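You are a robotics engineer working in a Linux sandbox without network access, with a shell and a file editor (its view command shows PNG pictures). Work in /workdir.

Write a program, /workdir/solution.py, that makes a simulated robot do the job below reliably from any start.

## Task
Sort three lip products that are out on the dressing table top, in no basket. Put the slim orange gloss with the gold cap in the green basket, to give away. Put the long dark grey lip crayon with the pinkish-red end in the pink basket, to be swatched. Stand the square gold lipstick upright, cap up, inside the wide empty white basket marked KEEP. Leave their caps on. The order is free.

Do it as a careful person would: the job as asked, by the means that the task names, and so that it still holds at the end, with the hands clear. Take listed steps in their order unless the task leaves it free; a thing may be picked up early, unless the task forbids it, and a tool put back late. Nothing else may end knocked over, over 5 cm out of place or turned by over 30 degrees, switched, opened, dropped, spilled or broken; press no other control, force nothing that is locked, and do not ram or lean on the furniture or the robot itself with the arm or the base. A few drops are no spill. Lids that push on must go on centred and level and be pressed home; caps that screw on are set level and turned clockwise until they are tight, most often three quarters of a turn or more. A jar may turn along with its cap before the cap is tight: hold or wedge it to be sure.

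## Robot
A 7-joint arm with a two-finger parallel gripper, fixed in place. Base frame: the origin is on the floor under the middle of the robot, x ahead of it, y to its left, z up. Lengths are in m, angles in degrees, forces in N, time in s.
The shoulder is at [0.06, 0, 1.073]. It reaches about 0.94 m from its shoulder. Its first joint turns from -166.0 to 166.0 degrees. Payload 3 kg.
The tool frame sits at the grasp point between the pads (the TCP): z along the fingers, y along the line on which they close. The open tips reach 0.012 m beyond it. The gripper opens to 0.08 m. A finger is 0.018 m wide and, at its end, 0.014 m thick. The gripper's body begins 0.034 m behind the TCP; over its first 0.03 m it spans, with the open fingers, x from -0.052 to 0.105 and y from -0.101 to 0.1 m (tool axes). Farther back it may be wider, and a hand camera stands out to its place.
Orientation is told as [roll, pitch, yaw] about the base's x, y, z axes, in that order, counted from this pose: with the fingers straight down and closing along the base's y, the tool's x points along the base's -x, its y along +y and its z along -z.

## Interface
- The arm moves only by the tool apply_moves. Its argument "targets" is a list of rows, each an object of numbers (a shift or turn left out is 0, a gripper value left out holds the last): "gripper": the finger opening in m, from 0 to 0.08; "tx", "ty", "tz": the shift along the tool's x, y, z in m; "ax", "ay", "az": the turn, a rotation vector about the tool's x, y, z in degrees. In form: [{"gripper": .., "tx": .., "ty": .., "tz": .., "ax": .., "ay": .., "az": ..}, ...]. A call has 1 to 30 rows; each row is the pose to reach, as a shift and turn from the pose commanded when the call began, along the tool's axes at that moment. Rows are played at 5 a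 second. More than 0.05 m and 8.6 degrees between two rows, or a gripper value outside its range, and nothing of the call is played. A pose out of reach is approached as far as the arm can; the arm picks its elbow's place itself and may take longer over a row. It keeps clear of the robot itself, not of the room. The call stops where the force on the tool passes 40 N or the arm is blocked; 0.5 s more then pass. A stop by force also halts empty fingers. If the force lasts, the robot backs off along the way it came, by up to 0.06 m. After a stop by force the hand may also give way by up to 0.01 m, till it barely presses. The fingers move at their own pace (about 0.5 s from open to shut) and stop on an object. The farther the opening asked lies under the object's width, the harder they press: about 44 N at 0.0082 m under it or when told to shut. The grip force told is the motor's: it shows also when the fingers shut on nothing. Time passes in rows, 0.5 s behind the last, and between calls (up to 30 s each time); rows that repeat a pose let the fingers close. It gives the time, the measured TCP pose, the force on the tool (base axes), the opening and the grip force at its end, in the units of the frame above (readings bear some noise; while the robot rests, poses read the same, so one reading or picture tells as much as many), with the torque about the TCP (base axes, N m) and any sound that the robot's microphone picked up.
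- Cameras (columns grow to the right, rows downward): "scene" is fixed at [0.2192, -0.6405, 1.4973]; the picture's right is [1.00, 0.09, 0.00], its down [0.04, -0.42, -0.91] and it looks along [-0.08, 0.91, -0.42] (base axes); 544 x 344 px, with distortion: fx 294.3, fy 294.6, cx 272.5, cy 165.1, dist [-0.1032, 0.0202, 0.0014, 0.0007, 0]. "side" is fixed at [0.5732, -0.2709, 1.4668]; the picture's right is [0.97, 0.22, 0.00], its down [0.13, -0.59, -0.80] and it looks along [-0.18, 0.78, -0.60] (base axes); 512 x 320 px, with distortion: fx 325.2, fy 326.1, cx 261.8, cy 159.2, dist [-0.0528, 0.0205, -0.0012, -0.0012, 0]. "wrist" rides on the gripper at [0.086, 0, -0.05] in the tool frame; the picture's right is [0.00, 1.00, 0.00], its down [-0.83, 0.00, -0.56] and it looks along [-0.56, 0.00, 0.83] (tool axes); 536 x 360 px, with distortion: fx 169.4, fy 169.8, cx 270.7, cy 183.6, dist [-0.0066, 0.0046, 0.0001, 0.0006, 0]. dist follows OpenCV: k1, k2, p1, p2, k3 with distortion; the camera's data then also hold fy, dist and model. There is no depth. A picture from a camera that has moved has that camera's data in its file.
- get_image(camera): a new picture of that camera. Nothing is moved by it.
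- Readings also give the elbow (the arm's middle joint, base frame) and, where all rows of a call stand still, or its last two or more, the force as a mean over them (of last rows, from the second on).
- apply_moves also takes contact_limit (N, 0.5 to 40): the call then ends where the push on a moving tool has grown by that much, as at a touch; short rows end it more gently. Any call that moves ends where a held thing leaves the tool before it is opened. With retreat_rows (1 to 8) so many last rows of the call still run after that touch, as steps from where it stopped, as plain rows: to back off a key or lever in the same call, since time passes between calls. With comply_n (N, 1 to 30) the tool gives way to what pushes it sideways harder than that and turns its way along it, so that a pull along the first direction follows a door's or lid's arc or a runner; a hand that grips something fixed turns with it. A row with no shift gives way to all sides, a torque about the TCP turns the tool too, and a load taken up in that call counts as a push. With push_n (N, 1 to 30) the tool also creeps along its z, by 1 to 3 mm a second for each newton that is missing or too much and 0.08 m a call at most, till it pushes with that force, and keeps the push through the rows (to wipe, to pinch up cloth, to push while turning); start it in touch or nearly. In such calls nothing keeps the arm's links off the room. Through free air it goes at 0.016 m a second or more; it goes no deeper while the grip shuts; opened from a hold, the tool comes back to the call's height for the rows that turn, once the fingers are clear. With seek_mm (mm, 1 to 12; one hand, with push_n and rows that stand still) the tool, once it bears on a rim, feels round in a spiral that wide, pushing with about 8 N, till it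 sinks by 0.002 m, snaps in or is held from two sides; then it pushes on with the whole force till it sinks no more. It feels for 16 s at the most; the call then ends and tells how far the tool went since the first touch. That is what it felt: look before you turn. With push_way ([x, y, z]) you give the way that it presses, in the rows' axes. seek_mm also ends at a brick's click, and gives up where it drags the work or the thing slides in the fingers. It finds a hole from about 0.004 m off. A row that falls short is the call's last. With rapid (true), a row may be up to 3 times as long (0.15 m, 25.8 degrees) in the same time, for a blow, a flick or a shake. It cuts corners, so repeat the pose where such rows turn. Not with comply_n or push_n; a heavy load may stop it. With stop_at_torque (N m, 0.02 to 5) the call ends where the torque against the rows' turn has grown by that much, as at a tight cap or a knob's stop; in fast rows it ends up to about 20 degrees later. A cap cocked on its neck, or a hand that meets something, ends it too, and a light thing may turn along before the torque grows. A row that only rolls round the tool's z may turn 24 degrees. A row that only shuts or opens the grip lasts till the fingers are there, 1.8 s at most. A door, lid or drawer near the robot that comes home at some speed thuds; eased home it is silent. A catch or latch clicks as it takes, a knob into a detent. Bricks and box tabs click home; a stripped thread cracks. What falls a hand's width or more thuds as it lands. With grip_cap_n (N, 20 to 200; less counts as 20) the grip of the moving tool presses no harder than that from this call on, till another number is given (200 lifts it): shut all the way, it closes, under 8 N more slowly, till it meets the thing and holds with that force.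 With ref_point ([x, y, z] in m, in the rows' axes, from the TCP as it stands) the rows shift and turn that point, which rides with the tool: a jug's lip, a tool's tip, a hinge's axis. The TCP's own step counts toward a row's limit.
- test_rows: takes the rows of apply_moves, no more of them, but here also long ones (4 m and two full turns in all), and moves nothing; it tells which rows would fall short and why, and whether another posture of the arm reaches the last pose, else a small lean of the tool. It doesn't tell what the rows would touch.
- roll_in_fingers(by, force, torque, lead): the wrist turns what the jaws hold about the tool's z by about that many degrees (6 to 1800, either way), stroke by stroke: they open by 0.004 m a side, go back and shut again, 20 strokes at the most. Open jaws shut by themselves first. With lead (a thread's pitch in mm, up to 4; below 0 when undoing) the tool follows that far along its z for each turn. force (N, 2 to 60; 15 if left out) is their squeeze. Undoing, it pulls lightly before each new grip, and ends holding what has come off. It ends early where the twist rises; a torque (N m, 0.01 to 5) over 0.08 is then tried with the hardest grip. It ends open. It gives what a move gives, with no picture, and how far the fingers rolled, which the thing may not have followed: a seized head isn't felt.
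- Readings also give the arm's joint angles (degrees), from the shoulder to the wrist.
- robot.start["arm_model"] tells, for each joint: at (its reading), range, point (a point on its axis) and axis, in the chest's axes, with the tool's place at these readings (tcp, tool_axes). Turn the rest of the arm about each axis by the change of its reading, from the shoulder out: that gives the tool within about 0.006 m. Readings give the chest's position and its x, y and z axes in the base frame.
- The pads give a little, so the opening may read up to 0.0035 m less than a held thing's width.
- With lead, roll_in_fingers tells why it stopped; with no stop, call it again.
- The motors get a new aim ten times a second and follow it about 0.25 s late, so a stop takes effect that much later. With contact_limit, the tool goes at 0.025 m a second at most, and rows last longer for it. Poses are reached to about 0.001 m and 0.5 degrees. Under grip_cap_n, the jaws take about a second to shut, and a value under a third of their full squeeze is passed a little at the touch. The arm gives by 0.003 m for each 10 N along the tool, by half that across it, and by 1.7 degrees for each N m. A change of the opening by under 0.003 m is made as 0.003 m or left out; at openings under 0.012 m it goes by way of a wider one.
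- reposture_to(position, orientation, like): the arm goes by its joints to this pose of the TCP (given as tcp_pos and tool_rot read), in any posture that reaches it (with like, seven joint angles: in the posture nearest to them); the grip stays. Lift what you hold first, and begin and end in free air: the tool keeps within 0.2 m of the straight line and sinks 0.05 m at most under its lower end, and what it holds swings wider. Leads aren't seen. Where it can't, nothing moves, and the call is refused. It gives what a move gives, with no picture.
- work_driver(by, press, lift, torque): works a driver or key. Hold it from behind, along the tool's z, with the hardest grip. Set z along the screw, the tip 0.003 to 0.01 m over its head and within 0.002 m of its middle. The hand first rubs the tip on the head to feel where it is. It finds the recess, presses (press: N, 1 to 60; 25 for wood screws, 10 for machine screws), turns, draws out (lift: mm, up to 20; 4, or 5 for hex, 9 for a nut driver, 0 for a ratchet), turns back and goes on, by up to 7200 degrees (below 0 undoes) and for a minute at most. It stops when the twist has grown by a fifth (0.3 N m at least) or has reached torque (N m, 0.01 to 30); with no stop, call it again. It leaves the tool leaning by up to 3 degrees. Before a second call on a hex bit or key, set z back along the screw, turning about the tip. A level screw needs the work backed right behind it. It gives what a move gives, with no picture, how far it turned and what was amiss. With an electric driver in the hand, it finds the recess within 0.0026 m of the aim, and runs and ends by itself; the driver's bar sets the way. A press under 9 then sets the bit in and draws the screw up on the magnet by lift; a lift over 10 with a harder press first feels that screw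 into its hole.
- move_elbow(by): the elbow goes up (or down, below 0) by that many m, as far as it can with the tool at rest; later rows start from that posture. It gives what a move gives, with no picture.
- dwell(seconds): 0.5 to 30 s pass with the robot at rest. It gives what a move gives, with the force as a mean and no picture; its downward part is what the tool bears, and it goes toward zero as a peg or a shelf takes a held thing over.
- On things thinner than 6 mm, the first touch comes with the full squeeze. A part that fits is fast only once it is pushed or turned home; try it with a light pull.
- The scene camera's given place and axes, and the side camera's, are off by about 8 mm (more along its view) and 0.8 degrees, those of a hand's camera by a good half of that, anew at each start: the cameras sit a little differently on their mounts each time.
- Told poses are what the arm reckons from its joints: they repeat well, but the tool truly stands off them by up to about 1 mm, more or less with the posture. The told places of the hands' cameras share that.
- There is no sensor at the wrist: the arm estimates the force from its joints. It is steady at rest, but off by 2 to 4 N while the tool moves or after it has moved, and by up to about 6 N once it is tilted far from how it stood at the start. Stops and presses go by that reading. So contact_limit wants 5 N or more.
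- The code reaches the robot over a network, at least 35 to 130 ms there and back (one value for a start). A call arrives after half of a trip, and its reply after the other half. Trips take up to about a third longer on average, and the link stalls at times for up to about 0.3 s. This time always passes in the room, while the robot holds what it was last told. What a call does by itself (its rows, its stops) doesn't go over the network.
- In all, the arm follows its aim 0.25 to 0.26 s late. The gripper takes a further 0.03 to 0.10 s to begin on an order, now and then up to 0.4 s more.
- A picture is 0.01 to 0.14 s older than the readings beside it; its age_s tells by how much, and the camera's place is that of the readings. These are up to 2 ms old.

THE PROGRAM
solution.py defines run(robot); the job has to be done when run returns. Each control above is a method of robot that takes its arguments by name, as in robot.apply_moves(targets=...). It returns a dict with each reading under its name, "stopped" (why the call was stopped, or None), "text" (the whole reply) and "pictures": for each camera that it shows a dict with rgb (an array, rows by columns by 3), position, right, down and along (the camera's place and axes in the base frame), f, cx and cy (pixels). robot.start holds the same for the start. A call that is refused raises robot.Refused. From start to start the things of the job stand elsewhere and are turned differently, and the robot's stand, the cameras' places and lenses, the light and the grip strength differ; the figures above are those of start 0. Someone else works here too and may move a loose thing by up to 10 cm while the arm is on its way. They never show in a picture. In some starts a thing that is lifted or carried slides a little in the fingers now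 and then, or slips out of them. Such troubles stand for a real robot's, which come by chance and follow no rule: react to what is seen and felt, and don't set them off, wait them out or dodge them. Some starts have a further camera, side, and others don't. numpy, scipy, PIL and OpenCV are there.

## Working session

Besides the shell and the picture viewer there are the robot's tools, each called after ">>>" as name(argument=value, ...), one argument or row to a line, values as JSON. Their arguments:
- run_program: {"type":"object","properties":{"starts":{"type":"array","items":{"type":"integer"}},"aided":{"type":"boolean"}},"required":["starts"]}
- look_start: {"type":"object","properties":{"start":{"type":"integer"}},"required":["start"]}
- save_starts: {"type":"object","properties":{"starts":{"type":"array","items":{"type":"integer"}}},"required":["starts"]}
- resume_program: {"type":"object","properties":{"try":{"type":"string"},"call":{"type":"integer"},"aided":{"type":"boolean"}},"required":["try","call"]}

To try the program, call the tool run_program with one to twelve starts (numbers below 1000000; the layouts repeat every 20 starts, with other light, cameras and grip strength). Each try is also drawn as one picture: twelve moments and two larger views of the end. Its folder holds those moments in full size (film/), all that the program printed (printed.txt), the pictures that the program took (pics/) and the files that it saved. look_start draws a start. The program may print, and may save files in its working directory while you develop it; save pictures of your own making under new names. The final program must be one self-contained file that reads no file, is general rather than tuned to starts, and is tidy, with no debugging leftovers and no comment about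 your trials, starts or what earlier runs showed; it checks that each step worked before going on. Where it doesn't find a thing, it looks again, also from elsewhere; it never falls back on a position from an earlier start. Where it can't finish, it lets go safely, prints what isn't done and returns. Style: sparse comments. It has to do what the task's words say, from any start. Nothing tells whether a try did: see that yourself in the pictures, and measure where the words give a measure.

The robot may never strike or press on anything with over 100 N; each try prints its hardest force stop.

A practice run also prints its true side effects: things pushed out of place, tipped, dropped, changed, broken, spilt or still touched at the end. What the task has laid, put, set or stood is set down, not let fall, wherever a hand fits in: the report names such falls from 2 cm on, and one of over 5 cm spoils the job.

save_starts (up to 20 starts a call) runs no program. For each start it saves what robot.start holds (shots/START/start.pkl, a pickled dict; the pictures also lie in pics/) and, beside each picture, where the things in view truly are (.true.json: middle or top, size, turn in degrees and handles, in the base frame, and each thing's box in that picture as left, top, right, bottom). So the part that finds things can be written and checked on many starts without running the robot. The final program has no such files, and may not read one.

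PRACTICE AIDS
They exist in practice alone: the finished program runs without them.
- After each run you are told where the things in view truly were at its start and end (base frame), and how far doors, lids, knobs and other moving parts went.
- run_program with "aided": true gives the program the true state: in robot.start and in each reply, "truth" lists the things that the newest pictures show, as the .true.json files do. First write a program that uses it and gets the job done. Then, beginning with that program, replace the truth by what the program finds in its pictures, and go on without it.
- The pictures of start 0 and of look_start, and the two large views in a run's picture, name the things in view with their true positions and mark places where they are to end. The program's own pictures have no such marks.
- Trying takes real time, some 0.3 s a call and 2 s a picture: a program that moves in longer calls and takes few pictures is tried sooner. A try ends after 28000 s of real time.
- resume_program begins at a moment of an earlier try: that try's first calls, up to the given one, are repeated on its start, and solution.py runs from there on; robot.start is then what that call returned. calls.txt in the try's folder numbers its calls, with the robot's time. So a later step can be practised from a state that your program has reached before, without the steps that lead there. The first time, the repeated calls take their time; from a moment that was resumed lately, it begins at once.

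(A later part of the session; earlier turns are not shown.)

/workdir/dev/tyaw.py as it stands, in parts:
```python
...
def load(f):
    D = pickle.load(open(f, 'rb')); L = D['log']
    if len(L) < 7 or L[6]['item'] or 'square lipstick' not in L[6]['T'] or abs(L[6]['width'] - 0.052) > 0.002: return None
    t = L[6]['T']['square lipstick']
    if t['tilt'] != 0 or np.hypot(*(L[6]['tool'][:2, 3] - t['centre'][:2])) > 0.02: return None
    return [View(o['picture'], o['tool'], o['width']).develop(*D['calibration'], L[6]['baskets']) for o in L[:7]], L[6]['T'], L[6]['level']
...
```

>>> run_program(
  starts=[300,301,302,303,304,305,306,307,308,309],
  aided=false,
)

```text
start 300: the program ran to its end; ended at 192 s after 95 calls; force stops 0; side effects: none; picture: runs/027_start300/film.png
truly, at the start (base frame, m): lip gloss middle [0.259, 0.653, 0.757], turned -47.0 degrees; give away basket top [0.696, 0.327, 0.752], turned 19.0 degrees; lip crayon middle [0.345, 0.6, 0.757], turned -45.0 degrees; to swatch basket top [-0.019, 0.881, 0.752], turned 120.0 degrees; square lipstick middle [0.389, 0.502, 0.765], turned -45.0 degrees; keep basket top [0.529, 0.671, 0.752], turned -45.0 degrees
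truly, at the end (base frame, m): lip gloss middle [0.686, 0.324, 0.76], turned -70.0 degrees; give away basket top [0.696, 0.327, 0.752], turned 19.0 degrees; lip crayon middle [0.002, 0.842, 0.76], turned 32.0 degrees; to swatch basket top [-0.019, 0.881, 0.752], turned 120.0 degrees; square lipstick middle [0.533, 0.638, 0.768], turned -105.0 degrees; keep basket top [0.529, 0.671, 0.752], turned -45.0 degrees; square lipstick cap middle [0.533, 0.638, 0.811], turned -105.0 degrees; give away basket middle [0.696, 0.327, 0.778], turned 19.0 degrees; lip gloss wand cap middle [0.705, 0.33, 0.76], turned -70.0 degrees; keep basket middle [0.529, 0.671, 0.778], turned -45.0 degrees
truly, parts that move: cooler door turns from 0 (shut) to 115 (open) degrees: 0 at the start, 0 to 0 on the way, 0 at the end; right unit top drawer slides from 0 (shut) to 400 (open) mm: 0 at the start, 0 to 0 on the way, 0 at the end; parcel scale tare button slides from 0 (shut) to 2 (open) mm: -0 at the start, -0 to -0 on the way, -0 at the end; lipstick carton flap turns from 0 (shut) to 170 (open) degrees: -0 at the start, -0 to -0 on the way, -0 at the end; lipstick carton flap turns from 0 (shut) to 170 (open) degrees: -0 at the start, -0 to -0 on the way, -0 at the end; make-up remover spray trigger turns from 0 (shut) to 20 (open) degrees: -0 at the start, -0 to -0 on the way, -0 at the end; lipstick carton flap turns from 0 (shut) to 170 (open) degrees: -0 at the start, -0 to -0 on the way, -0 at the end; lipstick twist barrel turns from 0 (shut) to 360 (open) degrees: -0 at the start, -0 to -0 on the way, -0 at the end

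start 301: the program ran to its end; ended at 252 s after 129 calls; force stops 0; side effects: none; picture: runs/027_start301/film.png
truly, at the start (base frame, m): lip gloss middle [0.295, 0.689, 0.757], turned -47.0 degrees; give away basket top [0.635, 0.413, 0.752], turned -141.0 degrees; lip crayon middle [0.381, 0.636, 0.757], turned -45.0 degrees; to swatch basket top [0.167, 0.774, 0.752], turned -147.0 degrees; square lipstick middle [0.424, 0.537, 0.765], turned -45.0 degrees; keep basket top [0.564, 0.706, 0.752], turned -45.0 degrees; square lipstick cap middle [0.424, 0.537, 0.809], turned -45.0 degrees; give away basket middle [0.635, 0.413, 0.778], turned -141.0 degrees; lip crayon cap middle [0.408, 0.663, 0.757], turned -45.0 degrees; lip gloss wand cap middle [0.31, 0.702, 0.757], turned -47.0 degrees; keep basket middle [0.564, 0.706, 0.778], turned -45.0 degrees
truly, at the end (base frame, m): lip gloss middle [0.622, 0.405, 0.76], turned -48.0 degrees; give away basket top [0.634, 0.415, 0.752], turned -140.0 degrees; lip crayon middle [0.145, 0.76, 0.76], turned 122.0 degrees; to swatch basket top [0.167, 0.774, 0.752], turned -147.0 degrees; square lipstick middle [0.554, 0.659, 0.768], turned -121.0 degrees; keep basket top [0.565, 0.706, 0.752], turned -45.0 degrees; give away basket middle [0.634, 0.415, 0.778], turned -140.0 degrees; lip gloss wand cap middle [0.637, 0.418, 0.76], turned -48.0 degrees; square lipstick cap middle [0.554, 0.659, 0.811], turned -121.0 degrees
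truly, parts that move: lipstick carton flap turns from 0 (shut) to 170 (open) degrees: -0 at the start, -0 to -0 on the way, -0 at the end; lipstick carton flap turns from 0 (shut) to 170 (open) degrees: -0 at the start, -0 to -0 on the way, -0 at the end; parcel scale tare button slides from 0 (shut) to 2 (open) mm: -0 at the start, -0 to -0 on the way, -0 at the end; cooler door turns from 0 (shut) to 115 (open) degrees: 0 at the start, 0 to 0 on the way, 0 at the end; right unit top drawer slides from 0 (shut) to 400 (open) mm: 0 at the start, 0 to 0 on the way, 0 at the end; make-up remover spray trigger turns from 0 (shut) to 20 (open) degrees: -0 at the start, -0 to -0 on the way, -0 at the end; lipstick carton flap turns from 0 (shut) to 170 (open) degrees: -0 at the start, -0 to -0 on the way, -0 at the end
The orange gloss: stopped in row 11: the held thing left the tool; the commanded pose is now the measured one.

start 302: the program ran to its end; ended at 198 s after 95 calls; force stops 0; side effects: none; picture: runs/027_start302/film.png
truly, at the start (base frame, m): lip gloss middle [0.365, 0.618, 0.757], turned -47.0 degrees; give away basket top [0.645, 0.246, 0.752], turned 138.0 degrees; lip crayon middle [0.452, 0.565, 0.757], turned -45.0 degrees; to swatch basket top [0.168, 0.759, 0.752], turned -31.0 degrees; square lipstick middle [0.495, 0.467, 0.765], turned -45.0 degrees; keep basket top [0.635, 0.635, 0.752], turned -45.0 degrees; give away basket middle [0.645, 0.246, 0.778], turned 138.0 degrees
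truly, at the end (base frame, m): lip gloss middle [0.651, 0.239, 0.76], turned 47.0 degrees; give away basket top [0.645, 0.246, 0.752], turned 137.0 degrees; lip crayon middle [0.189, 0.742, 0.76], turned 58.0 degrees; to swatch basket top [0.167, 0.757, 0.752], turned -31.0 degrees; square lipstick middle [0.606, 0.606, 0.768], turned -105.0 degrees; keep basket top [0.636, 0.635, 0.752], turned -45.0 degrees; lip gloss wand cap middle [0.636, 0.253, 0.76], turned 47.0 degrees; give away basket middle [0.645, 0.246, 0.778], turned 137.0 degrees; square lipstick cap middle [0.606, 0.606, 0.811], turned -105.0 degrees
truly, parts that move: cooler door turns from 0 (shut) to 115 (open) degrees: 0 at the start, 0 to 0 on the way, 0 at the end; right unit top drawer slides from 0 (shut) to 400 (open) mm: 0 at the start, 0 to 0 on the way, 0 at the end; parcel scale tare button slides from 0 (shut) to 2 (open) mm: -0 at the start, -0 to -0 on the way, -0 at the end; lipstick carton flap turns from 0 (shut) to 170 (open) degrees: -0 at the start, -0 to -0 on the way, -0 at the end; lipstick carton flap turns from 0 (shut) to 170 (open) degrees: -0 at the start, -0 to -0 on the way, -0 at the end; make-up remover spray trigger turns from 0 (shut) to 20 (open) degrees: -0 at the start, -0 to -0 on the way, -0 at the end; lipstick carton flap turns from 0 (shut) to 170 (open) degrees: -0 at the start, -0 to -0 on the way, -0 at the end; lipstick twist barrel turns from 0 (shut) to 360 (open) degrees: -0 at the start, -0 to -0 on the way, -0 at the end

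start 303: the program ran to its end; ended at 1729 s after 811 calls; force stops 0; side effects: none; picture: runs/027_start303/film.png
truly, at the start (base frame, m): lip gloss middle [0.259, 0.653, 0.757], turned -47.0 degrees; give away basket top [0.74, 0.372, 0.752], turned -49.0 degrees; lip crayon middle [0.345, 0.6, 0.757], turned -45.0 degrees; to swatch basket top [0.092, 0.774, 0.752], turned 2.0 degrees; square lipstick middle [0.389, 0.502, 0.765], turned -45.0 degrees; keep basket top [0.529, 0.671, 0.752], turned -45.0 degrees; square lipstick cap middle [0.389, 0.502, 0.809], turned -45.0 degrees; give away basket middle [0.74, 0.372, 0.778], turned -49.0 degrees
truly, at the end (base frame, m): lip gloss middle [0.735, 0.375, 0.76], turned 41.0 degrees; give away basket top [0.739, 0.371, 0.752], turned -49.0 degrees; lip crayon middle [0.071, 0.753, 0.76], turned -84.0 degrees; to swatch basket top [0.092, 0.773, 0.752], turned 2.0 degrees; square lipstick middle [0.514, 0.655, 0.768], turned -105.0 degrees; keep basket top [0.529, 0.671, 0.752], turned -45.0 degrees; square lipstick cap middle [0.514, 0.655, 0.811], turned -105.0 degrees; lip gloss wand cap middle [0.722, 0.39, 0.76], turned 41.0 degrees; give away basket middle [0.739, 0.371, 0.778], turned -49.0 degrees; keep basket middle [0.529, 0.671, 0.778], turned -45.0 degrees
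truly, parts that move: cooler door turns from 0 (shut) to 115 (open) degrees: 0 at the start, 0 to 0 on the way, 0 at the end; right unit top drawer slides from 0 (shut) to 400 (open) mm: 0 at the start, 0 to 0 on the way, 0 at the end; parcel scale tare button slides from 0 (shut) to 2 (open) mm: -0 at the start, -0 to -0 on the way, -0 at the end; lipstick carton flap turns from 0 (shut) to 170 (open) degrees: -0 at the start, -0 to -0 on the way, -0 at the end; lipstick carton flap turns from 0 (shut) to 170 (open) degrees: -0 at the start, -0 to -0 on the way, -0 at the end; lipstick twist barrel turns from 0 (shut) to 360 (open) degrees: -0 at the start, -0 to -0 on the way, -0 at the end; make-up remover spray trigger turns from 0 (shut) to 20 (open) degrees: -0 at the start, -0 to -0 on the way, -0 at the end; lipstick carton flap turns from 0 (shut) to 170 (open) degrees: -0 at the start, -0 to -0 on the way, -0 at the end
The dark grey lip crayon: it is not where it was.
The dark grey lip crayon: it or its basket is nowhere to be seen.
The dark grey lip crayon: it or its basket is nowhere to be seen.
The dark grey lip crayon: it or its basket is nowhere to be seen.
The dark grey lip crayon: it or its basket is nowhere to be seen.
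The dark grey lip crayon: it or its basket is nowhere to be seen.
The dark grey lip crayon: it or its basket is nowhere to be seen.
The dark grey lip crayon: it or its basket is nowhere to be seen.
The dark grey lip crayon: it or its basket is nowhere to be seen.
Not done: the dark grey lip crayon is not in the pink basket as asked (it or its basket is nowhere to be seen).

start 304: the program ran to its end; ended at 252 s after 127 calls; force stops 0; side effects: none; picture: runs/027_start304/film.png
truly, at the start (base frame, m): lip gloss middle [0.295, 0.618, 0.757], turned -47.0 degrees; give away basket top [0.722, 0.353, 0.752], turned 49.0 degrees; lip crayon middle [0.381, 0.565, 0.757], turned -45.0 degrees; to swatch basket top [0.034, 0.734, 0.752], turned 132.0 degrees; square lipstick middle [0.424, 0.467, 0.765], turned -45.0 degrees; keep basket top [0.564, 0.635, 0.752], turned -45.0 degrees
truly, at the end (base frame, m): lip gloss middle [0.714, 0.348, 0.76], turned -42.0 degrees; give away basket top [0.721, 0.353, 0.752], turned 49.0 degrees; lip crayon middle [0.052, 0.713, 0.76], turned 43.0 degrees; to swatch basket top [0.034, 0.734, 0.752], turned 132.0 degrees; square lipstick middle [0.549, 0.62, 0.768], turned -105.0 degrees; keep basket top [0.565, 0.635, 0.752], turned -45.0 degrees; square lipstick cap middle [0.549, 0.62, 0.811], turned -105.0 degrees; give away basket middle [0.721, 0.353, 0.778], turned 49.0 degrees; keep basket middle [0.565, 0.635, 0.778], turned -45.0 degrees; lip gloss wand cap middle [0.727, 0.363, 0.76], turned -42.0 degrees
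truly, parts that move: cooler door turns from 0 (shut) to 115 (open) degrees: 0 at the start, 0 to 0 on the way, 0 at the end; right unit top drawer slides from 0 (shut) to 400 (open) mm: 0 at the start, 0 to 0 on the way, 0 at the end; parcel scale tare button slides from 0 (shut) to 2 (open) mm: -0 at the start, -0 to -0 on the way, -0 at the end; lipstick carton flap turns from 0 (shut) to 170 (open) degrees: -0 at the start, -0 to -0 on the way, -0 at the end; lipstick carton flap turns from 0 (shut) to 170 (open) degrees: -0 at the start, -0 to -0 on the way, -0 at the end; lipstick twist barrel turns from 0 (shut) to 360 (open) degrees: -0 at the start, -0 to -0 on the way, -0 at the end; make-up remover spray trigger turns from 0 (shut) to 20 (open) degrees: -0 at the start, -0 to -0 on the way, -0 at the end; lipstick carton flap turns from 0 (shut) to 170 (open) degrees: -0 at the start, -0 to -0 on the way, -0 at the end
The orange gloss: stopped in row 4: the held thing left the tool; the commanded pose is now the measured one.

start 305: the program ran to its end; ended at 189 s after 95 calls; force stops 0; side effects: none; picture: runs/027_start305/film.png
truly, at the start (base frame, m): lip gloss middle [0.259, 0.653, 0.757], turned -47.0 degrees; give away basket top [0.639, 0.326, 0.752], turned -178.0 degrees; lip crayon middle [0.346, 0.6, 0.757], turned -45.0 degrees; to swatch basket top [0.077, 0.742, 0.752], turned 130.0 degrees; square lipstick middle [0.389, 0.502, 0.765], turned -45.0 degrees; keep basket top [0.529, 0.67, 0.752], turned -45.0 degrees; give away basket middle [0.639, 0.326, 0.778], turned -178.0 degrees; square lipstick cap middle [0.389, 0.502, 0.809], turned -45.0 degrees
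truly, at the end (base frame, m): lip gloss middle [0.623, 0.326, 0.76], turned -88.0 degrees; give away basket top [0.639, 0.326, 0.752], turned -178.0 degrees; lip crayon middle [0.092, 0.722, 0.76], turned 39.0 degrees; to swatch basket top [0.077, 0.741, 0.752], turned 130.0 degrees; square lipstick middle [0.533, 0.638, 0.768], turned -105.0 degrees; keep basket top [0.529, 0.671, 0.752], turned -45.0 degrees; give away basket middle [0.639, 0.326, 0.778], turned -178.0 degrees; lip gloss wand cap middle [0.644, 0.326, 0.76], turned -88.0 degrees; square lipstick cap middle [0.533, 0.638, 0.811], turned -105.0 degrees; keep basket middle [0.529, 0.671, 0.778], turned -45.0 degrees
truly, parts that move: cooler door turns from 0 (shut) to 115 (open) degrees: 0 at the start, 0 to 0 on the way, 0 at the end; right unit top drawer slides from 0 (shut) to 400 (open) mm: 0 at the start, 0 to 0 on the way, 0 at the end; parcel scale tare button slides from 0 (shut) to 2 (open) mm: -0 at the start, -0 to -0 on the way, -0 at the end; lipstick carton flap turns from 0 (shut) to 170 (open) degrees: -0 at the start, -0 to -0 on the way, -0 at the end; lipstick carton flap turns from 0 (shut) to 170 (open) degrees: -0 at the start, -0 to -0 on the way, -0 at the end; lipstick twist barrel turns from 0 (shut) to 360 (open) degrees: -0 at the start, -0 to -0 on the way, -0 at the end; lipstick twist barrel turns from 0 (shut) to 360 (open) degrees: -0 at the start, -0 to -0 on the way, -0 at the end; make-up remover spray trigger turns from 0 (shut) to 20 (open) degrees: -0 at the start, -0 to -0 on the way, -0 at the end

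start 306: the program ran to its end; ended at 193 s after 95 calls; force stops 0; side effects: none; picture: runs/027_start306/film.png
truly, at the start (base frame, m): lip gloss middle [0.259, 0.583, 0.757], turned -47.0 degrees; give away basket top [0.661, 0.268, 0.752], turned 18.0 degrees; lip crayon middle [0.346, 0.529, 0.757], turned -45.0 degrees; to swatch basket top [0.093, 0.677, 0.752], turned 119.0 degrees; square lipstick middle [0.389, 0.431, 0.765], turned -45.0 degrees; keep basket top [0.529, 0.6, 0.752], turned -45.0 degrees; square lipstick cap middle [0.389, 0.431, 0.809], turned -45.0 degrees; lip gloss wand cap middle [0.274, 0.596, 0.757], turned -47.0 degrees
truly, at the end (base frame, m): lip gloss middle [0.647, 0.262, 0.76], turned -74.0 degrees; give away basket top [0.662, 0.267, 0.752], turned 18.0 degrees; lip crayon middle [0.105, 0.652, 0.76], turned 29.0 degrees; to swatch basket top [0.092, 0.677, 0.752], turned 119.0 degrees; square lipstick middle [0.528, 0.597, 0.768], turned -46.0 degrees; keep basket top [0.529, 0.6, 0.752], turned -45.0 degrees; square lipstick cap middle [0.528, 0.597, 0.811], turned -46.0 degrees; give away basket middle [0.662, 0.267, 0.778], turned 18.0 degrees; keep basket middle [0.529, 0.6, 0.778], turned -45.0 degrees; lip gloss wand cap middle [0.666, 0.268, 0.76], turned -74.0 degrees
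truly, parts that move: lipstick carton flap turns from 0 (shut) to 170 (open) degrees: -0 at the start, -0 to -0 on the way, -0 at the end; lipstick carton flap turns from 0 (shut) to 170 (open) degrees: -0 at the start, -0 to -0 on the way, -0 at the end; parcel scale tare button slides from 0 (shut) to 2 (open) mm: -0 at the start, -0 to -0 on the way, -0 at the end; cooler door turns from 0 (shut) to 115 (open) degrees: 0 at the start, 0 to 0 on the way, 0 at the end; right unit top drawer slides from 0 (shut) to 400 (open) mm: 0 at the start, 0 to 0 on the way, 0 at the end; make-up remover spray trigger turns from 0 (shut) to 20 (open) degrees: -0 at the start, -0 to -0 on the way, -0 at the end; lipstick carton flap turns from 0 (shut) to 170 (open) degrees: -0 at the start, -0 to -0 on the way, -0 at the end; lipstick twist barrel turns from 0 (shut) to 360 (open) degrees: -0 at the start, -0 to -0 on the way, -0 at the end

start 307: the program ran to its end; ended at 280 s after 137 calls; force stops 0; side effects: none; picture: runs/027_start307/film.png
truly, at the start (base frame, m): lip gloss middle [0.259, 0.583, 0.757], turned -47.0 degrees; give away basket top [0.625, 0.265, 0.752], turned 8.0 degrees; lip crayon middle [0.345, 0.53, 0.757], turned -45.0 degrees; to swatch basket top [0.059, 0.727, 0.752], turned 25.0 degrees; square lipstick middle [0.389, 0.431, 0.765], turned -45.0 degrees; keep basket top [0.529, 0.6, 0.752], turned -45.0 degrees; give away basket middle [0.625, 0.265, 0.778], turned 8.0 degrees; square lipstick cap middle [0.389, 0.431, 0.809], turned -45.0 degrees
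truly, at the end (base frame, m): lip gloss middle [0.605, 0.261, 0.76], turned -81.0 degrees; give away basket top [0.625, 0.265, 0.752], turned 8.0 degrees; lip crayon middle [0.035, 0.716, 0.76], turned 117.0 degrees; to swatch basket top [0.058, 0.728, 0.752], turned 25.0 degrees; square lipstick middle [0.531, 0.603, 0.768], turned -45.0 degrees; keep basket top [0.534, 0.602, 0.752], turned -45.0 degrees; give away basket middle [0.625, 0.265, 0.778], turned 8.0 degrees; square lipstick cap middle [0.531, 0.603, 0.811], turned -45.0 degrees; lip gloss wand cap middle [0.625, 0.265, 0.76], turned -81.0 degrees; keep basket middle [0.534, 0.602, 0.778], turned -45.0 degrees
truly, parts that move: cooler door turns from 0 (shut) to 115 (open) degrees: 0 at the start, 0 to 0 on the way, 0 at the end; right unit top drawer slides from 0 (shut) to 400 (open) mm: 0 at the start, 0 to 0 on the way, 0 at the end; parcel scale tare button slides from 0 (shut) to 2 (open) mm: -0 at the start, -0 to -0 on the way, -0 at the end; lipstick carton flap turns from 0 (shut) to 170 (open) degrees: -0 at the start, -0 to -0 on the way, -0 at the end; lipstick carton flap turns from 0 (shut) to 170 (open) degrees: -0 at the start, -0 to -0 on the way, -0 at the end; lipstick twist barrel turns from 0 (shut) to 360 (open) degrees: -0 at the start, -0 to -0 on the way, -0 at the end; lipstick twist barrel turns from 0 (shut) to 360 (open) degrees: -0 at the start, -0 to -0 on the way, -0 at the end; lipstick twist barrel turns from 0 (shut) to 360 (open) degrees: -0 at the start, -0 to -0 on the way, -0 at the end
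The square gold lipstick: stopped in row 4: the held thing left the tool; the commanded pose is now the measured one.
The square gold lipstick: as it is held, it can't be set down in its basket.

start 308: the program ran to its end; ended at 332 s after 167 calls; force stops 0; side effects: none; picture: runs/027_start308/film.png
truly, at the start (base frame, m): lip gloss middle [0.33, 0.654, 0.757], turned -47.0 degrees; give away basket top [0.643, 0.333, 0.752], turned -39.0 degrees; lip crayon middle [0.416, 0.6, 0.757], turned -45.0 degrees; to swatch basket top [0.13, 0.829, 0.752], turned 112.0 degrees; square lipstick middle [0.459, 0.502, 0.765], turned -45.0 degrees; keep basket top [0.599, 0.671, 0.752], turned -45.0 degrees; square lipstick cap middle [0.459, 0.502, 0.809], turned -45.0 degrees
truly, at the end (base frame, m): lip gloss middle [0.651, 0.321, 0.76], turned 56.0 degrees; give away basket top [0.642, 0.332, 0.752], turned -39.0 degrees; lip crayon middle [0.128, 0.816, 0.76], turned 22.0 degrees; to swatch basket top [0.128, 0.829, 0.752], turned 111.0 degrees; square lipstick middle [0.571, 0.642, 0.768], turned -120.0 degrees; keep basket top [0.6, 0.671, 0.752], turned -45.0 degrees; lip gloss wand cap middle [0.634, 0.332, 0.76], turned 56.0 degrees; give away basket middle [0.642, 0.332, 0.778], turned -39.0 degrees; square lipstick cap middle [0.571, 0.642, 0.811], turned -120.0 degrees
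truly, parts that move: lipstick carton flap turns from 0 (shut) to 170 (open) degrees: -0 at the start, -0 to -0 on the way, -0 at the end; lipstick carton flap turns from 0 (shut) to 170 (open) degrees: -0 at the start, -0 to -0 on the way, -0 at the end; lipstick carton flap turns from 0 (shut) to 170 (open) degrees: -0 at the start, -0 to -0 on the way, -0 at the end; parcel scale tare button slides from 0 (shut) to 2 (open) mm: -0 at the start, -0 to -0 on the way, -0 at the end; cooler door turns from 0 (shut) to 115 (open) degrees: 0 at the start, 0 to 0 on the way, 0 at the end; lipstick twist barrel turns from 0 (shut) to 360 (open) degrees: -0 at the start, -0 to -0 on the way, -0 at the end; lipstick bullet slides from 0 (shut) to 16 (open) mm: -0 at the start, -0 to -0 on the way, -0 at the end; lipstick twist barrel turns from 0 (shut) to 360 (open) degrees: -0 at the start, -0 to -0 on the way, -0 at the end
The dark grey lip crayon: stopped in row 12: the held thing left the tool; the commanded pose is now the measured one.
The dark grey lip crayon: stopped in row 14: the held thing left the tool; the commanded pose is now the measured one.
The orange gloss: stopped in row 4: the held thing left the tool; the commanded pose is now the measured one.

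start 309: the program ran to its end; ended at 246 s after 121 calls; force stops 0; side effects: none; picture: runs/027_start309/film.png
truly, at the start (base frame, m): lip gloss middle [0.365, 0.618, 0.757], turned -47.0 degrees; give away basket top [0.747, 0.22, 0.752], turned 65.0 degrees; lip crayon middle [0.451, 0.565, 0.757], turned -45.0 degrees; to swatch basket top [0.149, 0.767, 0.752], turned -1.0 degrees; square lipstick middle [0.495, 0.467, 0.765], turned -45.0 degrees; keep basket top [0.674, 0.523, 0.752], turned 113.0 degrees; to swatch basket middle [0.149, 0.767, 0.778], turned -1.0 degrees
truly, at the end (base frame, m): lip gloss middle [0.74, 0.208, 0.76], turned -23.0 degrees; give away basket top [0.747, 0.22, 0.752], turned 65.0 degrees; lip crayon middle [0.123, 0.765, 0.76], turned 89.0 degrees; to swatch basket top [0.149, 0.767, 0.752], turned -1.0 degrees; square lipstick middle [0.653, 0.514, 0.768], turned -97.0 degrees; keep basket top [0.674, 0.523, 0.752], turned 113.0 degrees; square lipstick cap middle [0.653, 0.514, 0.811], turned -97.0 degrees; keep basket middle [0.674, 0.523, 0.778], turned 113.0 degrees
truly, parts that move: lipstick carton flap turns from 0 (shut) to 170 (open) degrees: -0 at the start, -0 to -0 on the way, -0 at the end; lipstick carton flap turns from 0 (shut) to 170 (open) degrees: -0 at the start, -0 to -0 on the way, -0 at the end; parcel scale tare button slides from 0 (shut) to 2 (open) mm: -0 at the start, -0 to -0 on the way, -0 at the end; cooler door turns from 0 (shut) to 115 (open) degrees: 0 at the start, 0 to 0 on the way, 0 at the end; right unit top drawer slides from 0 (shut) to 400 (open) mm: 0 at the start, 0 to 0 on the way, 0 at the end; lipstick carton flap turns from 0 (shut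) to 170 (open) degrees: -0 at the start, -0 to -0 on the way, -0 at the end; lipstick twist barrel turns from 0 (shut) to 360 (open) degrees: -0 at the start, -0 to -0 on the way, -0 at the end; lipstick twist barrel turns from 0 (shut) to 360 (open) degrees: -0 at the start, -0 to -0 on the way, -0 at the end
The dark grey lip crayon: stopped in row 4: the held thing left the tool; the commanded pose is now the measured one.
```

```bash
cd /workdir && ls runs/027_start303 | head; ls runs/027_start303/pics | head -40; ls runs/027_start303/pics | wc -l; sed -n 1,90p runs/027_start303/calls.txt | cut -c1-140; ls dev
```

```text
calls.txt
film
film.png
pics
printed.txt
solution.py
000_scene.json
000_scene.png
000_side.json
000_side.png
000_wrist.json
000_wrist.png
004_wrist.json
004_wrist.png
008_wrist.json
008_wrist.png
011_wrist.json
011_wrist.png
015_wrist.json
015_wrist.png
019_wrist.json
019_wrist.png
022_wrist.json
022_wrist.png
027_wrist.json
027_wrist.png
038_wrist.json
038_wrist.png
051_wrist.json
051_wrist.png
054_wrist.json
054_wrist.png
059_wrist.json
059_wrist.png
071_wrist.json
071_wrist.png
082_wrist.json
082_wrist.png
085_wrist.json
085_wrist.png
090_wrist.json
090_wrist.png
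093_wrist.json
093_wrist.png
097_wrist.json
097_wrist.png
490
1 0.8 s apply_moves
2 2.7 s apply_moves
3 3.8 s dwell
4 3.8 s get_image
5 6.6 s apply_moves
6 7.6 s dwell
7 7.7 s get_image
8 10.4 s apply_moves
9 11.5 s dwell
10 11.7 s get_image
11 15.4 s apply_moves
12 16.5 s dwell
13 16.6 s get_image
14 20.4 s apply_moves
15 21.4 s dwell
16 21.4 s get_image
17 24.0 s apply_moves
18 25.1 s dwell
19 25.1 s get_image
20 54.5 s apply_moves
21 57.8 s apply_moves
22 58.9 s dwell
23 58.9 s get_image
24 60.0 s apply_moves
25 62.4 s apply_moves
26 65.5 s apply_moves
27 66.5 s apply_moves
28 67.8 s apply_moves
29 70.3 s apply_moves
30 71.4 s dwell
31 71.5 s get_image
32 72.7 s apply_moves
33 76.9 s apply_moves
34 81.2 s apply_moves
35 83.1 s apply_moves
36 84.1 s apply_moves
37 85.0 s apply_moves
38 86.0 s apply_moves
39 87.5 s apply_moves
40 88.6 s dwell
41 88.6 s get_image
42 91.4 s apply_moves
43 92.5 s dwell
44 92.5 s get_image
45 97.6 s apply_moves
46 99.9 s apply_moves
47 101.0 s dwell
48 101.0 s get_image
49 104.0 s apply_moves
50 108.2 s apply_moves
51 111.8 s apply_moves
52 112.9 s apply_moves
53 113.8 s apply_moves
54 116.3 s apply_moves
55 121.4 s apply_moves
56 122.4 s dwell
57 122.5 s get_image
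58 123.8 s apply_moves
59 127.8 s apply_moves
60 130.9 s apply_moves
61 132.2 s apply_moves
62 133.3 s apply_moves
63 134.5 s apply_moves
64 136.6 s apply_moves
65 137.7 s dwell
66 137.7 s get_image
67 140.5 s apply_moves
68 141.5 s dwell
69 141.6 s get_image
70 147.3 s apply_moves
71 149.7 s apply_moves
72 150.7 s dwell
73 150.8 s get_image
74 152.7 s apply_moves
75 153.8 s dwell
76 153.8 s get_image
77 157.2 s apply_moves
78 158.2 s dwell
79 158.3 s get_image
80 160.5 s apply_moves
81 161.5 s dwell
82 161.5 s get_image
83 163.9 s apply_moves
84 164.9 s dwell
85 165.0 s get_image
86 167.9 s apply_moves
87 169.0 s dwell
88 169.1 s get_image
89 196.6 s apply_moves
90 198.4 s apply_moves
bak1
base.py
build.sh
calib.py
calib2.py
calib3.py
col.py
collect.py
crops.py
crops2.py
crops3.py
data.py
debug.py
exp_reach.py
final_v1.py
handpic.py
hook_drop.py
hook_held.py
hook_inhand.py
hook_move.py
hook_rod.py
hook_wall.py
inhand.py
layouts.json
mounts.pkl
ortho.py
ortho2.py
p1_head.py
p2_see.py
p3_plan.py
p4_act.py
plotlay.py
show.py
sub.py
sum.py
tall.py
tconf.py
tfind.py
theld.py
theld2.py
theld3.py
tlip.py
tlip2.py
tlook.py
tover.py
tplan.py
tpush.py
tr.sh
tseam.py
tsee.py
tyaw.py
tyaw2.py
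vheld.py
```

View /workdir/runs/027_start303/film.png

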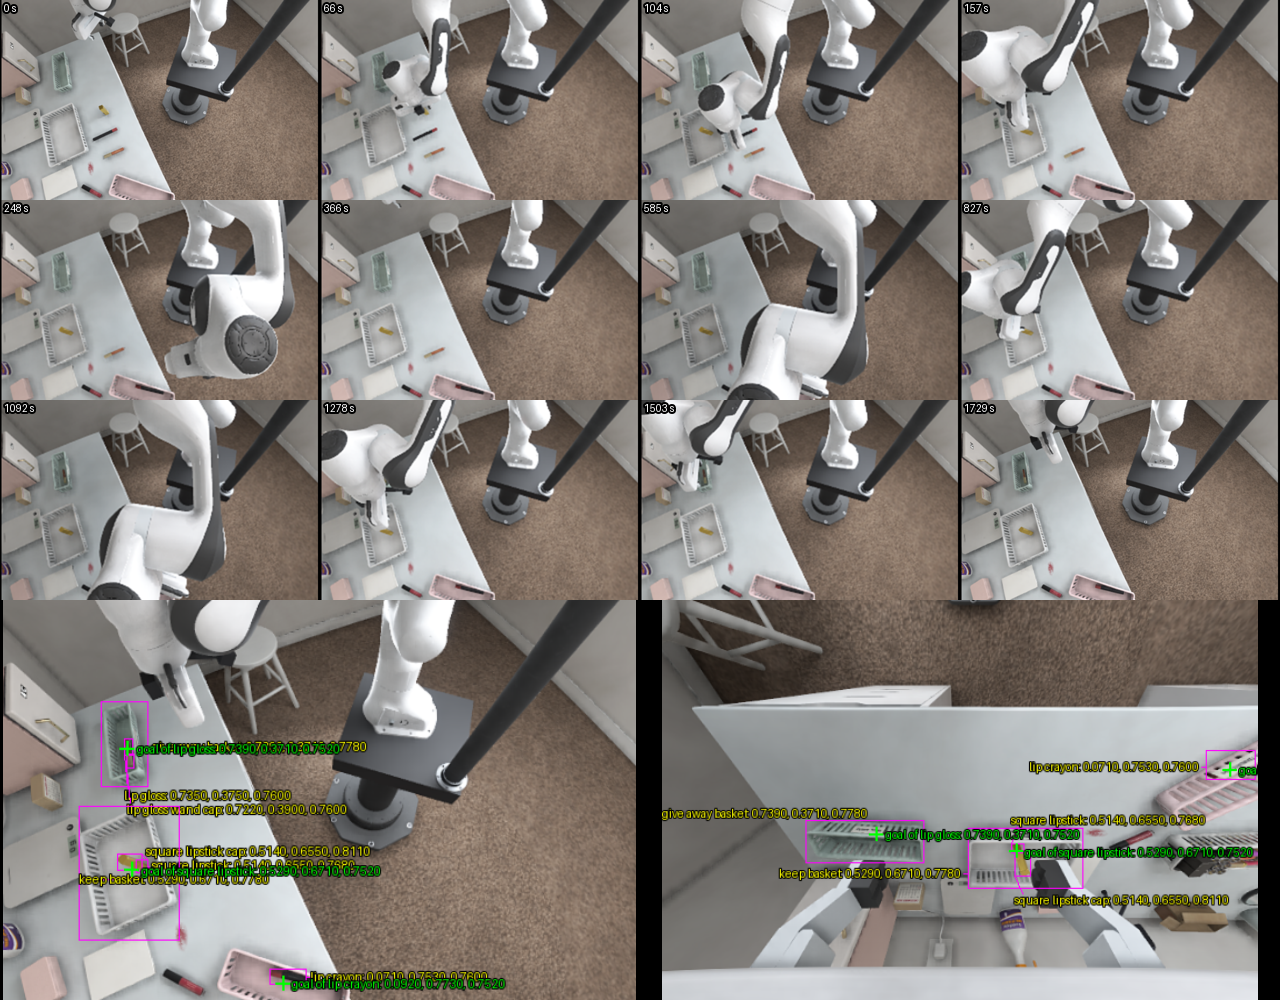

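```bash
cd /workdir && python - <<'E'
from PIL import Image
ims=[Image.open(f'runs/027_start303/pics/{n}_wrist.png') for n in ('082','085','090','093')]
W=Image.new('RGB',(536*2,720))
for i,im in enumerate(ims): W.paste(im,((i%2)*536,(i//2)*360))
W=W.resize((1608,1080),Image.LANCZOS); W.save('/tmp/a.png')
E
cat runs/027_start303/pics/082_wrist.json; cat dev/tfind.py | head -60; cat dev/debug.py
```

```text
{"position": [0.1247, 0.6787, 0.9603], "right": [-0.7123, -0.7019, -0.003], "down": [-0.5813, 0.5876, 0.5628], "along": [-0.3932, 0.4027, -0.8266], "f": 169.4, "cx": 270.7, "cy": 183.6, "fy": 169.8, "dist": [-0.0066, 0.0046, 0.0001, 0.0006, 0], "model": "radial", "age_s": 0.102}import sys, time; sys.path.insert(0,'dev')
from inhand import *
np.set_printoptions(precision=3)
def views(D, ks): return [View(D['log'][k]['picture'], D['log'][k]['tool'], D['log'][k]['width']).develop(*D['calibration'], D['log'][ks[-1]]['baskets'] or D['log'][6]['baskets']) for k in ks]
if __name__ == '__main__':
    D = pickle.load(open('runs/%s/log.pkl' % sys.argv[1], 'rb')); it = PRODUCTS[int(sys.argv[2])]
    for a in sys.argv[3:]:
        ks = list(map(int, a.split(','))); c, ax = true_pose(D['log'][ks[-1]]['T'], it.name); t0 = time.time(); TRACE.clear()
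        p = find_product(it, views(D, ks), 0.75, c, 0.22)
        print(a, 'true', c, ax, 'found', None if p is None else (p[:3, 3], p[:3, 0]), '%.1fs' % (time.time() - t0))
        for t in TRACE: print('    ', *t)


# ---- development wrapper
import pickle, time
class _Trace(list):
    def append(self, x):
        print('   ', *x)
TRACE = _Trace()
_run = run
_NAMES = ('square lipstick', 'lip crayon', 'lip gloss', 'give away basket', 'to swatch basket', 'keep basket')
class _Spy:
    def __init__(s, robot):
        s.r, s.start, s.Refused, s.T, s.log, s.o, s.n = robot, robot.start, robot.Refused, {}, [], robot.start, 0
        s.truth(robot.start)
    def truth(s, o):
        for t in o.get('truth', []):
            if 'centre' in t or t['name'] not in s.T:
                old = s.T.get(t['name'])
                if t['name'] in _NAMES and old and 'centre' in old and (np.linalg.norm(np.subtract(old['centre'], t['centre'])) > 0.0015 or abs(old['yaw'] - t['yaw']) > 2):
                    print('  TRUE', t['name'], t['centre'], t['yaw'], t.get('tilt'))
                s.T[t['name']] = t
    def __getattr__(s, name):
        def call(**kw):
            o = getattr(s.r, name)(**kw); s.n += 1
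            if name == 'get_image':
                s.truth(o); so = _S[0]
                s.log.append(dict(n=s.n, picture=o['pictures']['wrist'], tool=so.arm.tool, width=so.arm.width, T=dict(s.T), item=so.item and so.item.name, held=so.held, baskets={k: v.copy() for k, v in so.baskets.items()}, level=so.level))
                print(s.n, 'picture', len(s.log) - 1)
            elif name != 'test_rows':
                s.o = o
                if name != 'dwell':
                    print(s.n, name[:5], len(kw.get('targets', [])), kw.get('contact_limit', ''), 't=%.1f' % o['time_s'], o['tcp_pos'], o['tool_rot'], 'F', o['contact_force'], 'w', o['gripper_width'], (o['stopped'] or '')[:70], 'SHORT' if 'short' in o['text'] or 'out of reach' in o['text'] else '')
            return o
        return call
_S = []
_init = Sorter.__init__
def _spy_init(self, robot):
    _init(self, robot); _S.append(self)
Sorter.__init__ = _spy_init
def _wrap(name):
    f = getattr(Sorter, name)
    def g(self, *a):
        print('>>', name, *[getattr(x, 'name', '') for x in a])
        return f(self, *a)
    setattr(Sorter, name, g)
for _n in ('survey', 'take', 'deliver', 'relocate', 'recover', 'let_go', 'put_back', 'nudge'):
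    _wrap(_n)
_lvl = Sorter.set_level
def _set_level(self, level):
    print('    level %.4f' % level); _lvl(self, level)
Sorter.set_level = _set_level
def run(robot):
    np.set_printoptions(precision=4, suppress=True, linewidth=200)
    spy = _Spy(robot); _S.clear(); t0 = time.process_time()
    import io, contextlib, traceback
    out = io.StringIO()
    try:
        with contextlib.redirect_stdout(out):
            _run(spy)
    except Exception:
        out.write('CRASH ' + traceback.format_exc())
    finally:
        open('trace.txt', 'w').write(out.getvalue())
        pickle.dump(dict(log=spy.log, calibration=_S[0].calibration), open('log.pkl', 'wb'))
    text = out.getvalue()
    print('\n'.join(l for l in text.splitlines() if l.startswith(('The ', 'Not done'))) or 'no setbacks', text[text.index('CRASH'):] if 'CRASH' in text else '', 'cpu %.0f' % (time.process_time() - t0))
```

View /tmp/a.png

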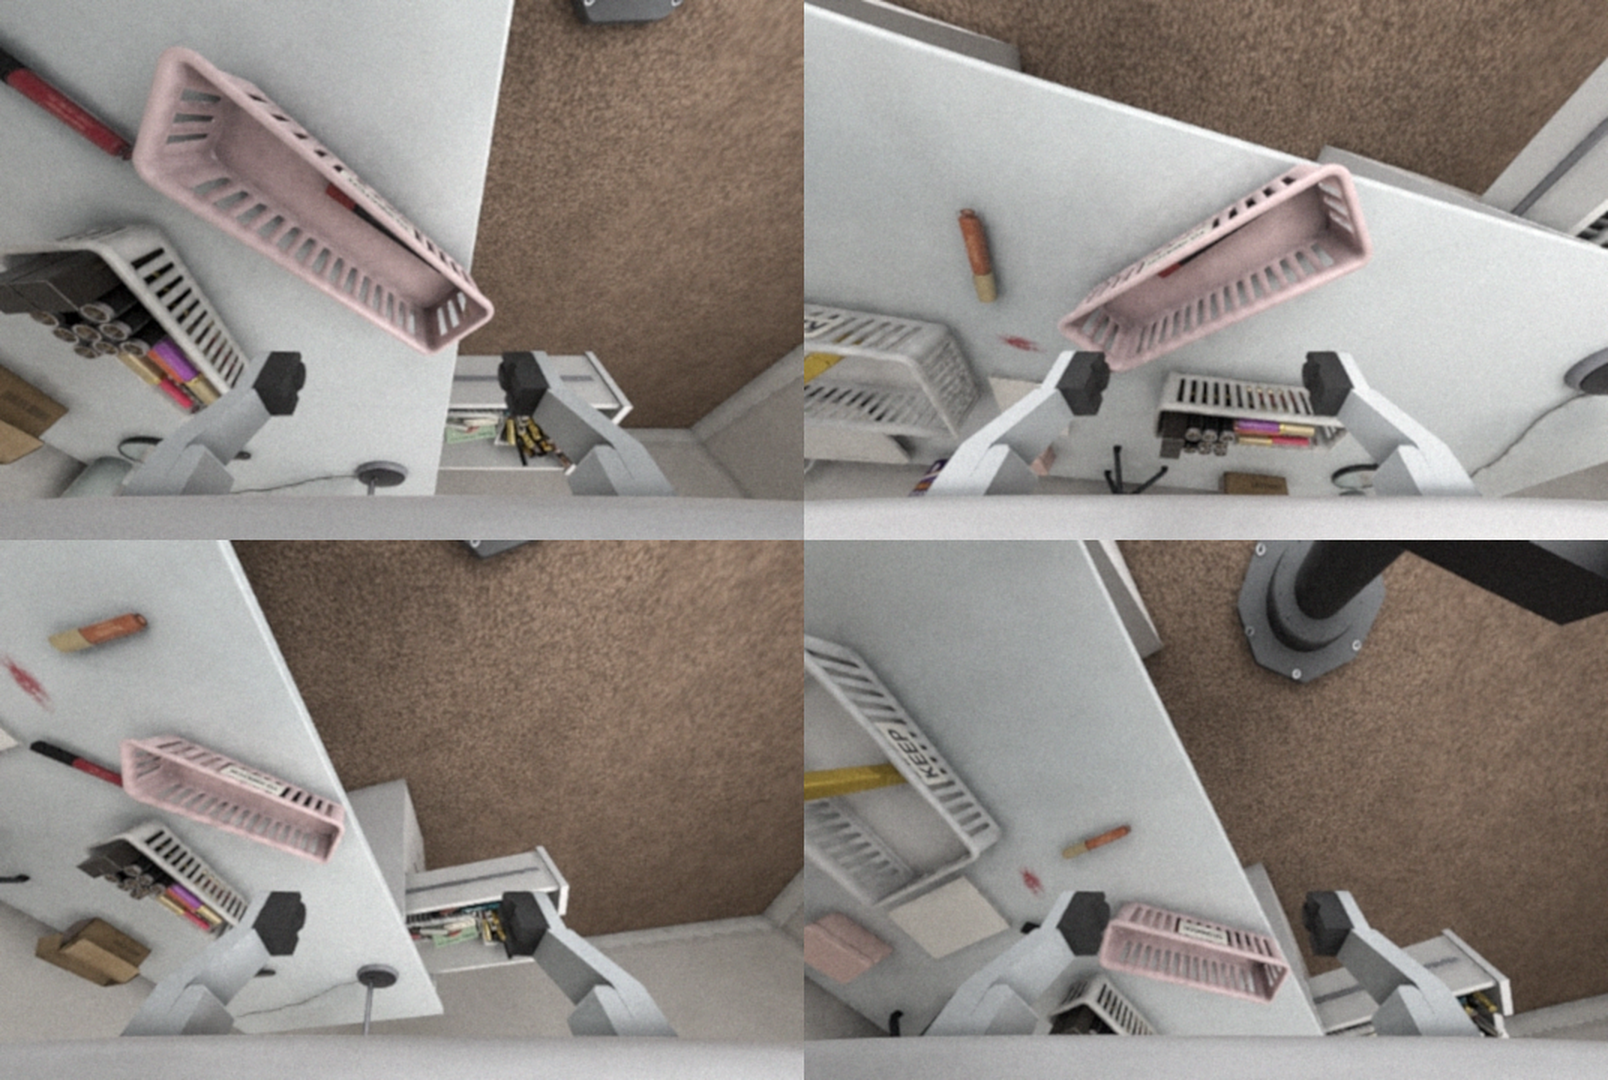

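```bash
cd /workdir
cp solution.py dev/final_v2.py; mkdir -p dev/bak2; cp dev/p?_*.py dev/bak2/
sed -n 1,30p dev/inhand.py; grep -n TRACE dev/p?_*.py; ls shots | head -30; python - <<'E'
import json,glob
f=sorted(glob.glob('/workdir/shots/0/pics/*true.json')+glob.glob('/workdir/shots/0/*true.json'));print(f)
d=json.load(open(f[0])); print(type(d)); print(str(d)[:800])
E
```

```text
import sys, pickle, glob
TRACE = []
exec(''.join(open(f'dev/{p}.py').read() for p in ('p1_head', 'p2_see', 'p3_plan')))
np.set_printoptions(precision=1, suppress=True, linewidth=220)
NAMES = {LIPSTICK.name: ('square lipstick', 'square lipstick cap', 0.0275), CRAYON.name: ('lip crayon', 'lip crayon cap', 0.002), GLOSS.name: ('lip gloss', 'lip gloss wand cap', 0.01425)}
ITEM = {i.name: i for i in PRODUCTS}
def true_pose(T, name):
    n, c, off = NAMES[name]; t = T[n]
    if name == LIPSTICK.name:
        ax = np.subtract(T[c]['centre'], t['centre']); ax /= np.linalg.norm(ax)
        if t['tilt'] == 0: ax = UP
    else:
        a, b = np.radians(t['yaw'] + 90), np.radians(t['tilt']); ax = np.array([np.cos(a)*np.sin(b), np.sin(a)*np.sin(b), np.cos(b)])
        if c in T and t['tilt'] != 90:
            d = np.subtract(T[c]['centre'], t['centre'])
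            if np.linalg.norm(d) < 0.06 and d[:2] @ ax[:2] < 0: ax[:2] *= -1
    return np.array(t['centre']) + off*ax, ax
if __name__ == '__main__':
  for f in sorted(glob.glob('runs/%s/log.pkl' % sys.argv[1])):
    D = pickle.load(open(f, 'rb')); out = []
    for k, o in enumerate(D['log']):
        if o['item']:
            c, ax = true_pose(o['T'], o['item']); R = o['tool'][:3, :3]
            c = R.T @ (c - o['tool'][:3, 3]); ax = R.T @ ax; h = o['held']
            ang = np.degrees(np.arctan2(-ax[2], ax[0]) - np.arctan2(-h[2, 0], h[0, 0])); ang = (ang + 180) % 360 - 180
            out.append('%d %s %s %.0f' % (k, o['item'].split()[-1][:2], (c - h[:3, 3])*1e3, ang))
    print(f.split('/')[1], ' | '.join(out))
dev/p2_see.py:251:        TRACE.append((item.name, round(match, 2), round(room, 2), loose, np.round(place[:3, 3], 3), np.round(place[:3, 0], 2), round(runs_on(item, place, views), 2)))
dev/p2_see.py:257:        TRACE.append(("seam", [[round(float(seam(item, way, view)), 3) for view in views] for way in ways]))
dev/p2_see.py:290:    TRACE.append(("held", 0, round(likeness(item, placed(best), [view]), 2), np.round(best, 4), int(votes(np.zeros(3))), int(votes(best)), round(likeness(item, placed(np.zeros(3)), [view]), 2)))
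dev/p2_see.py:376:    TRACE.append((colour, round(float(seeds[0][0]), 2), round(match, 2), round(tint, 2)))
dev/p4_act.py:190:        TRACE.append(("confirm", colour, round(match, 2), np.round(gap(basket, self.baskets[colour]), 4)))
0
1
10
11
12
13
14
15
16
17
18
19
2
3
4
5
6
7
8
9
['/workdir/shots/0/pics/000_scene.true.json', '/workdir/shots/0/pics/000_side.true.json', '/workdir/shots/0/pics/000_wrist.true.json']
<class 'dict'>
{'time_s': 0.0, 'things': [{'name': 'lip gloss', 'centre': [0.259, 0.653, 0.757], 'size': [0.015, 0.015, 0.07], 'yaw': -47.0, 'tilt': 90, 'foot_top_z': [0.749, 0.766], 'box': [297, 183, 307, 190]}, {'name': 'lip crayon', 'centre': [0.345, 0.6, 0.757], 'size': [0.014, 0.014, 0.118], 'yaw': -45.0, 'tilt': 90, 'foot_top_z': [0.749, 0.766], 'box': [312, 190, 324, 198]}, {'name': 'to swatch basket', 'top': [-0.019, 0.881, 0.752], 'size': [0.233, 0.061], 'yaw': 120.0}, {'name': 'square lipstick', 'centre': [0.389, 0.502, 0.765], 'size': [0.02, 0.02, 0.031], 'yaw': -45.0, 'tilt': 0, 'foot_top_z': [0.75, 0.781], 'box': [329, 200, 335, 206]}, {'name': 'keep basket', 'top': [0.529, 0.671, 0.752], 'size': [0.234, 0.154], 'yaw': -45.0}]}
```

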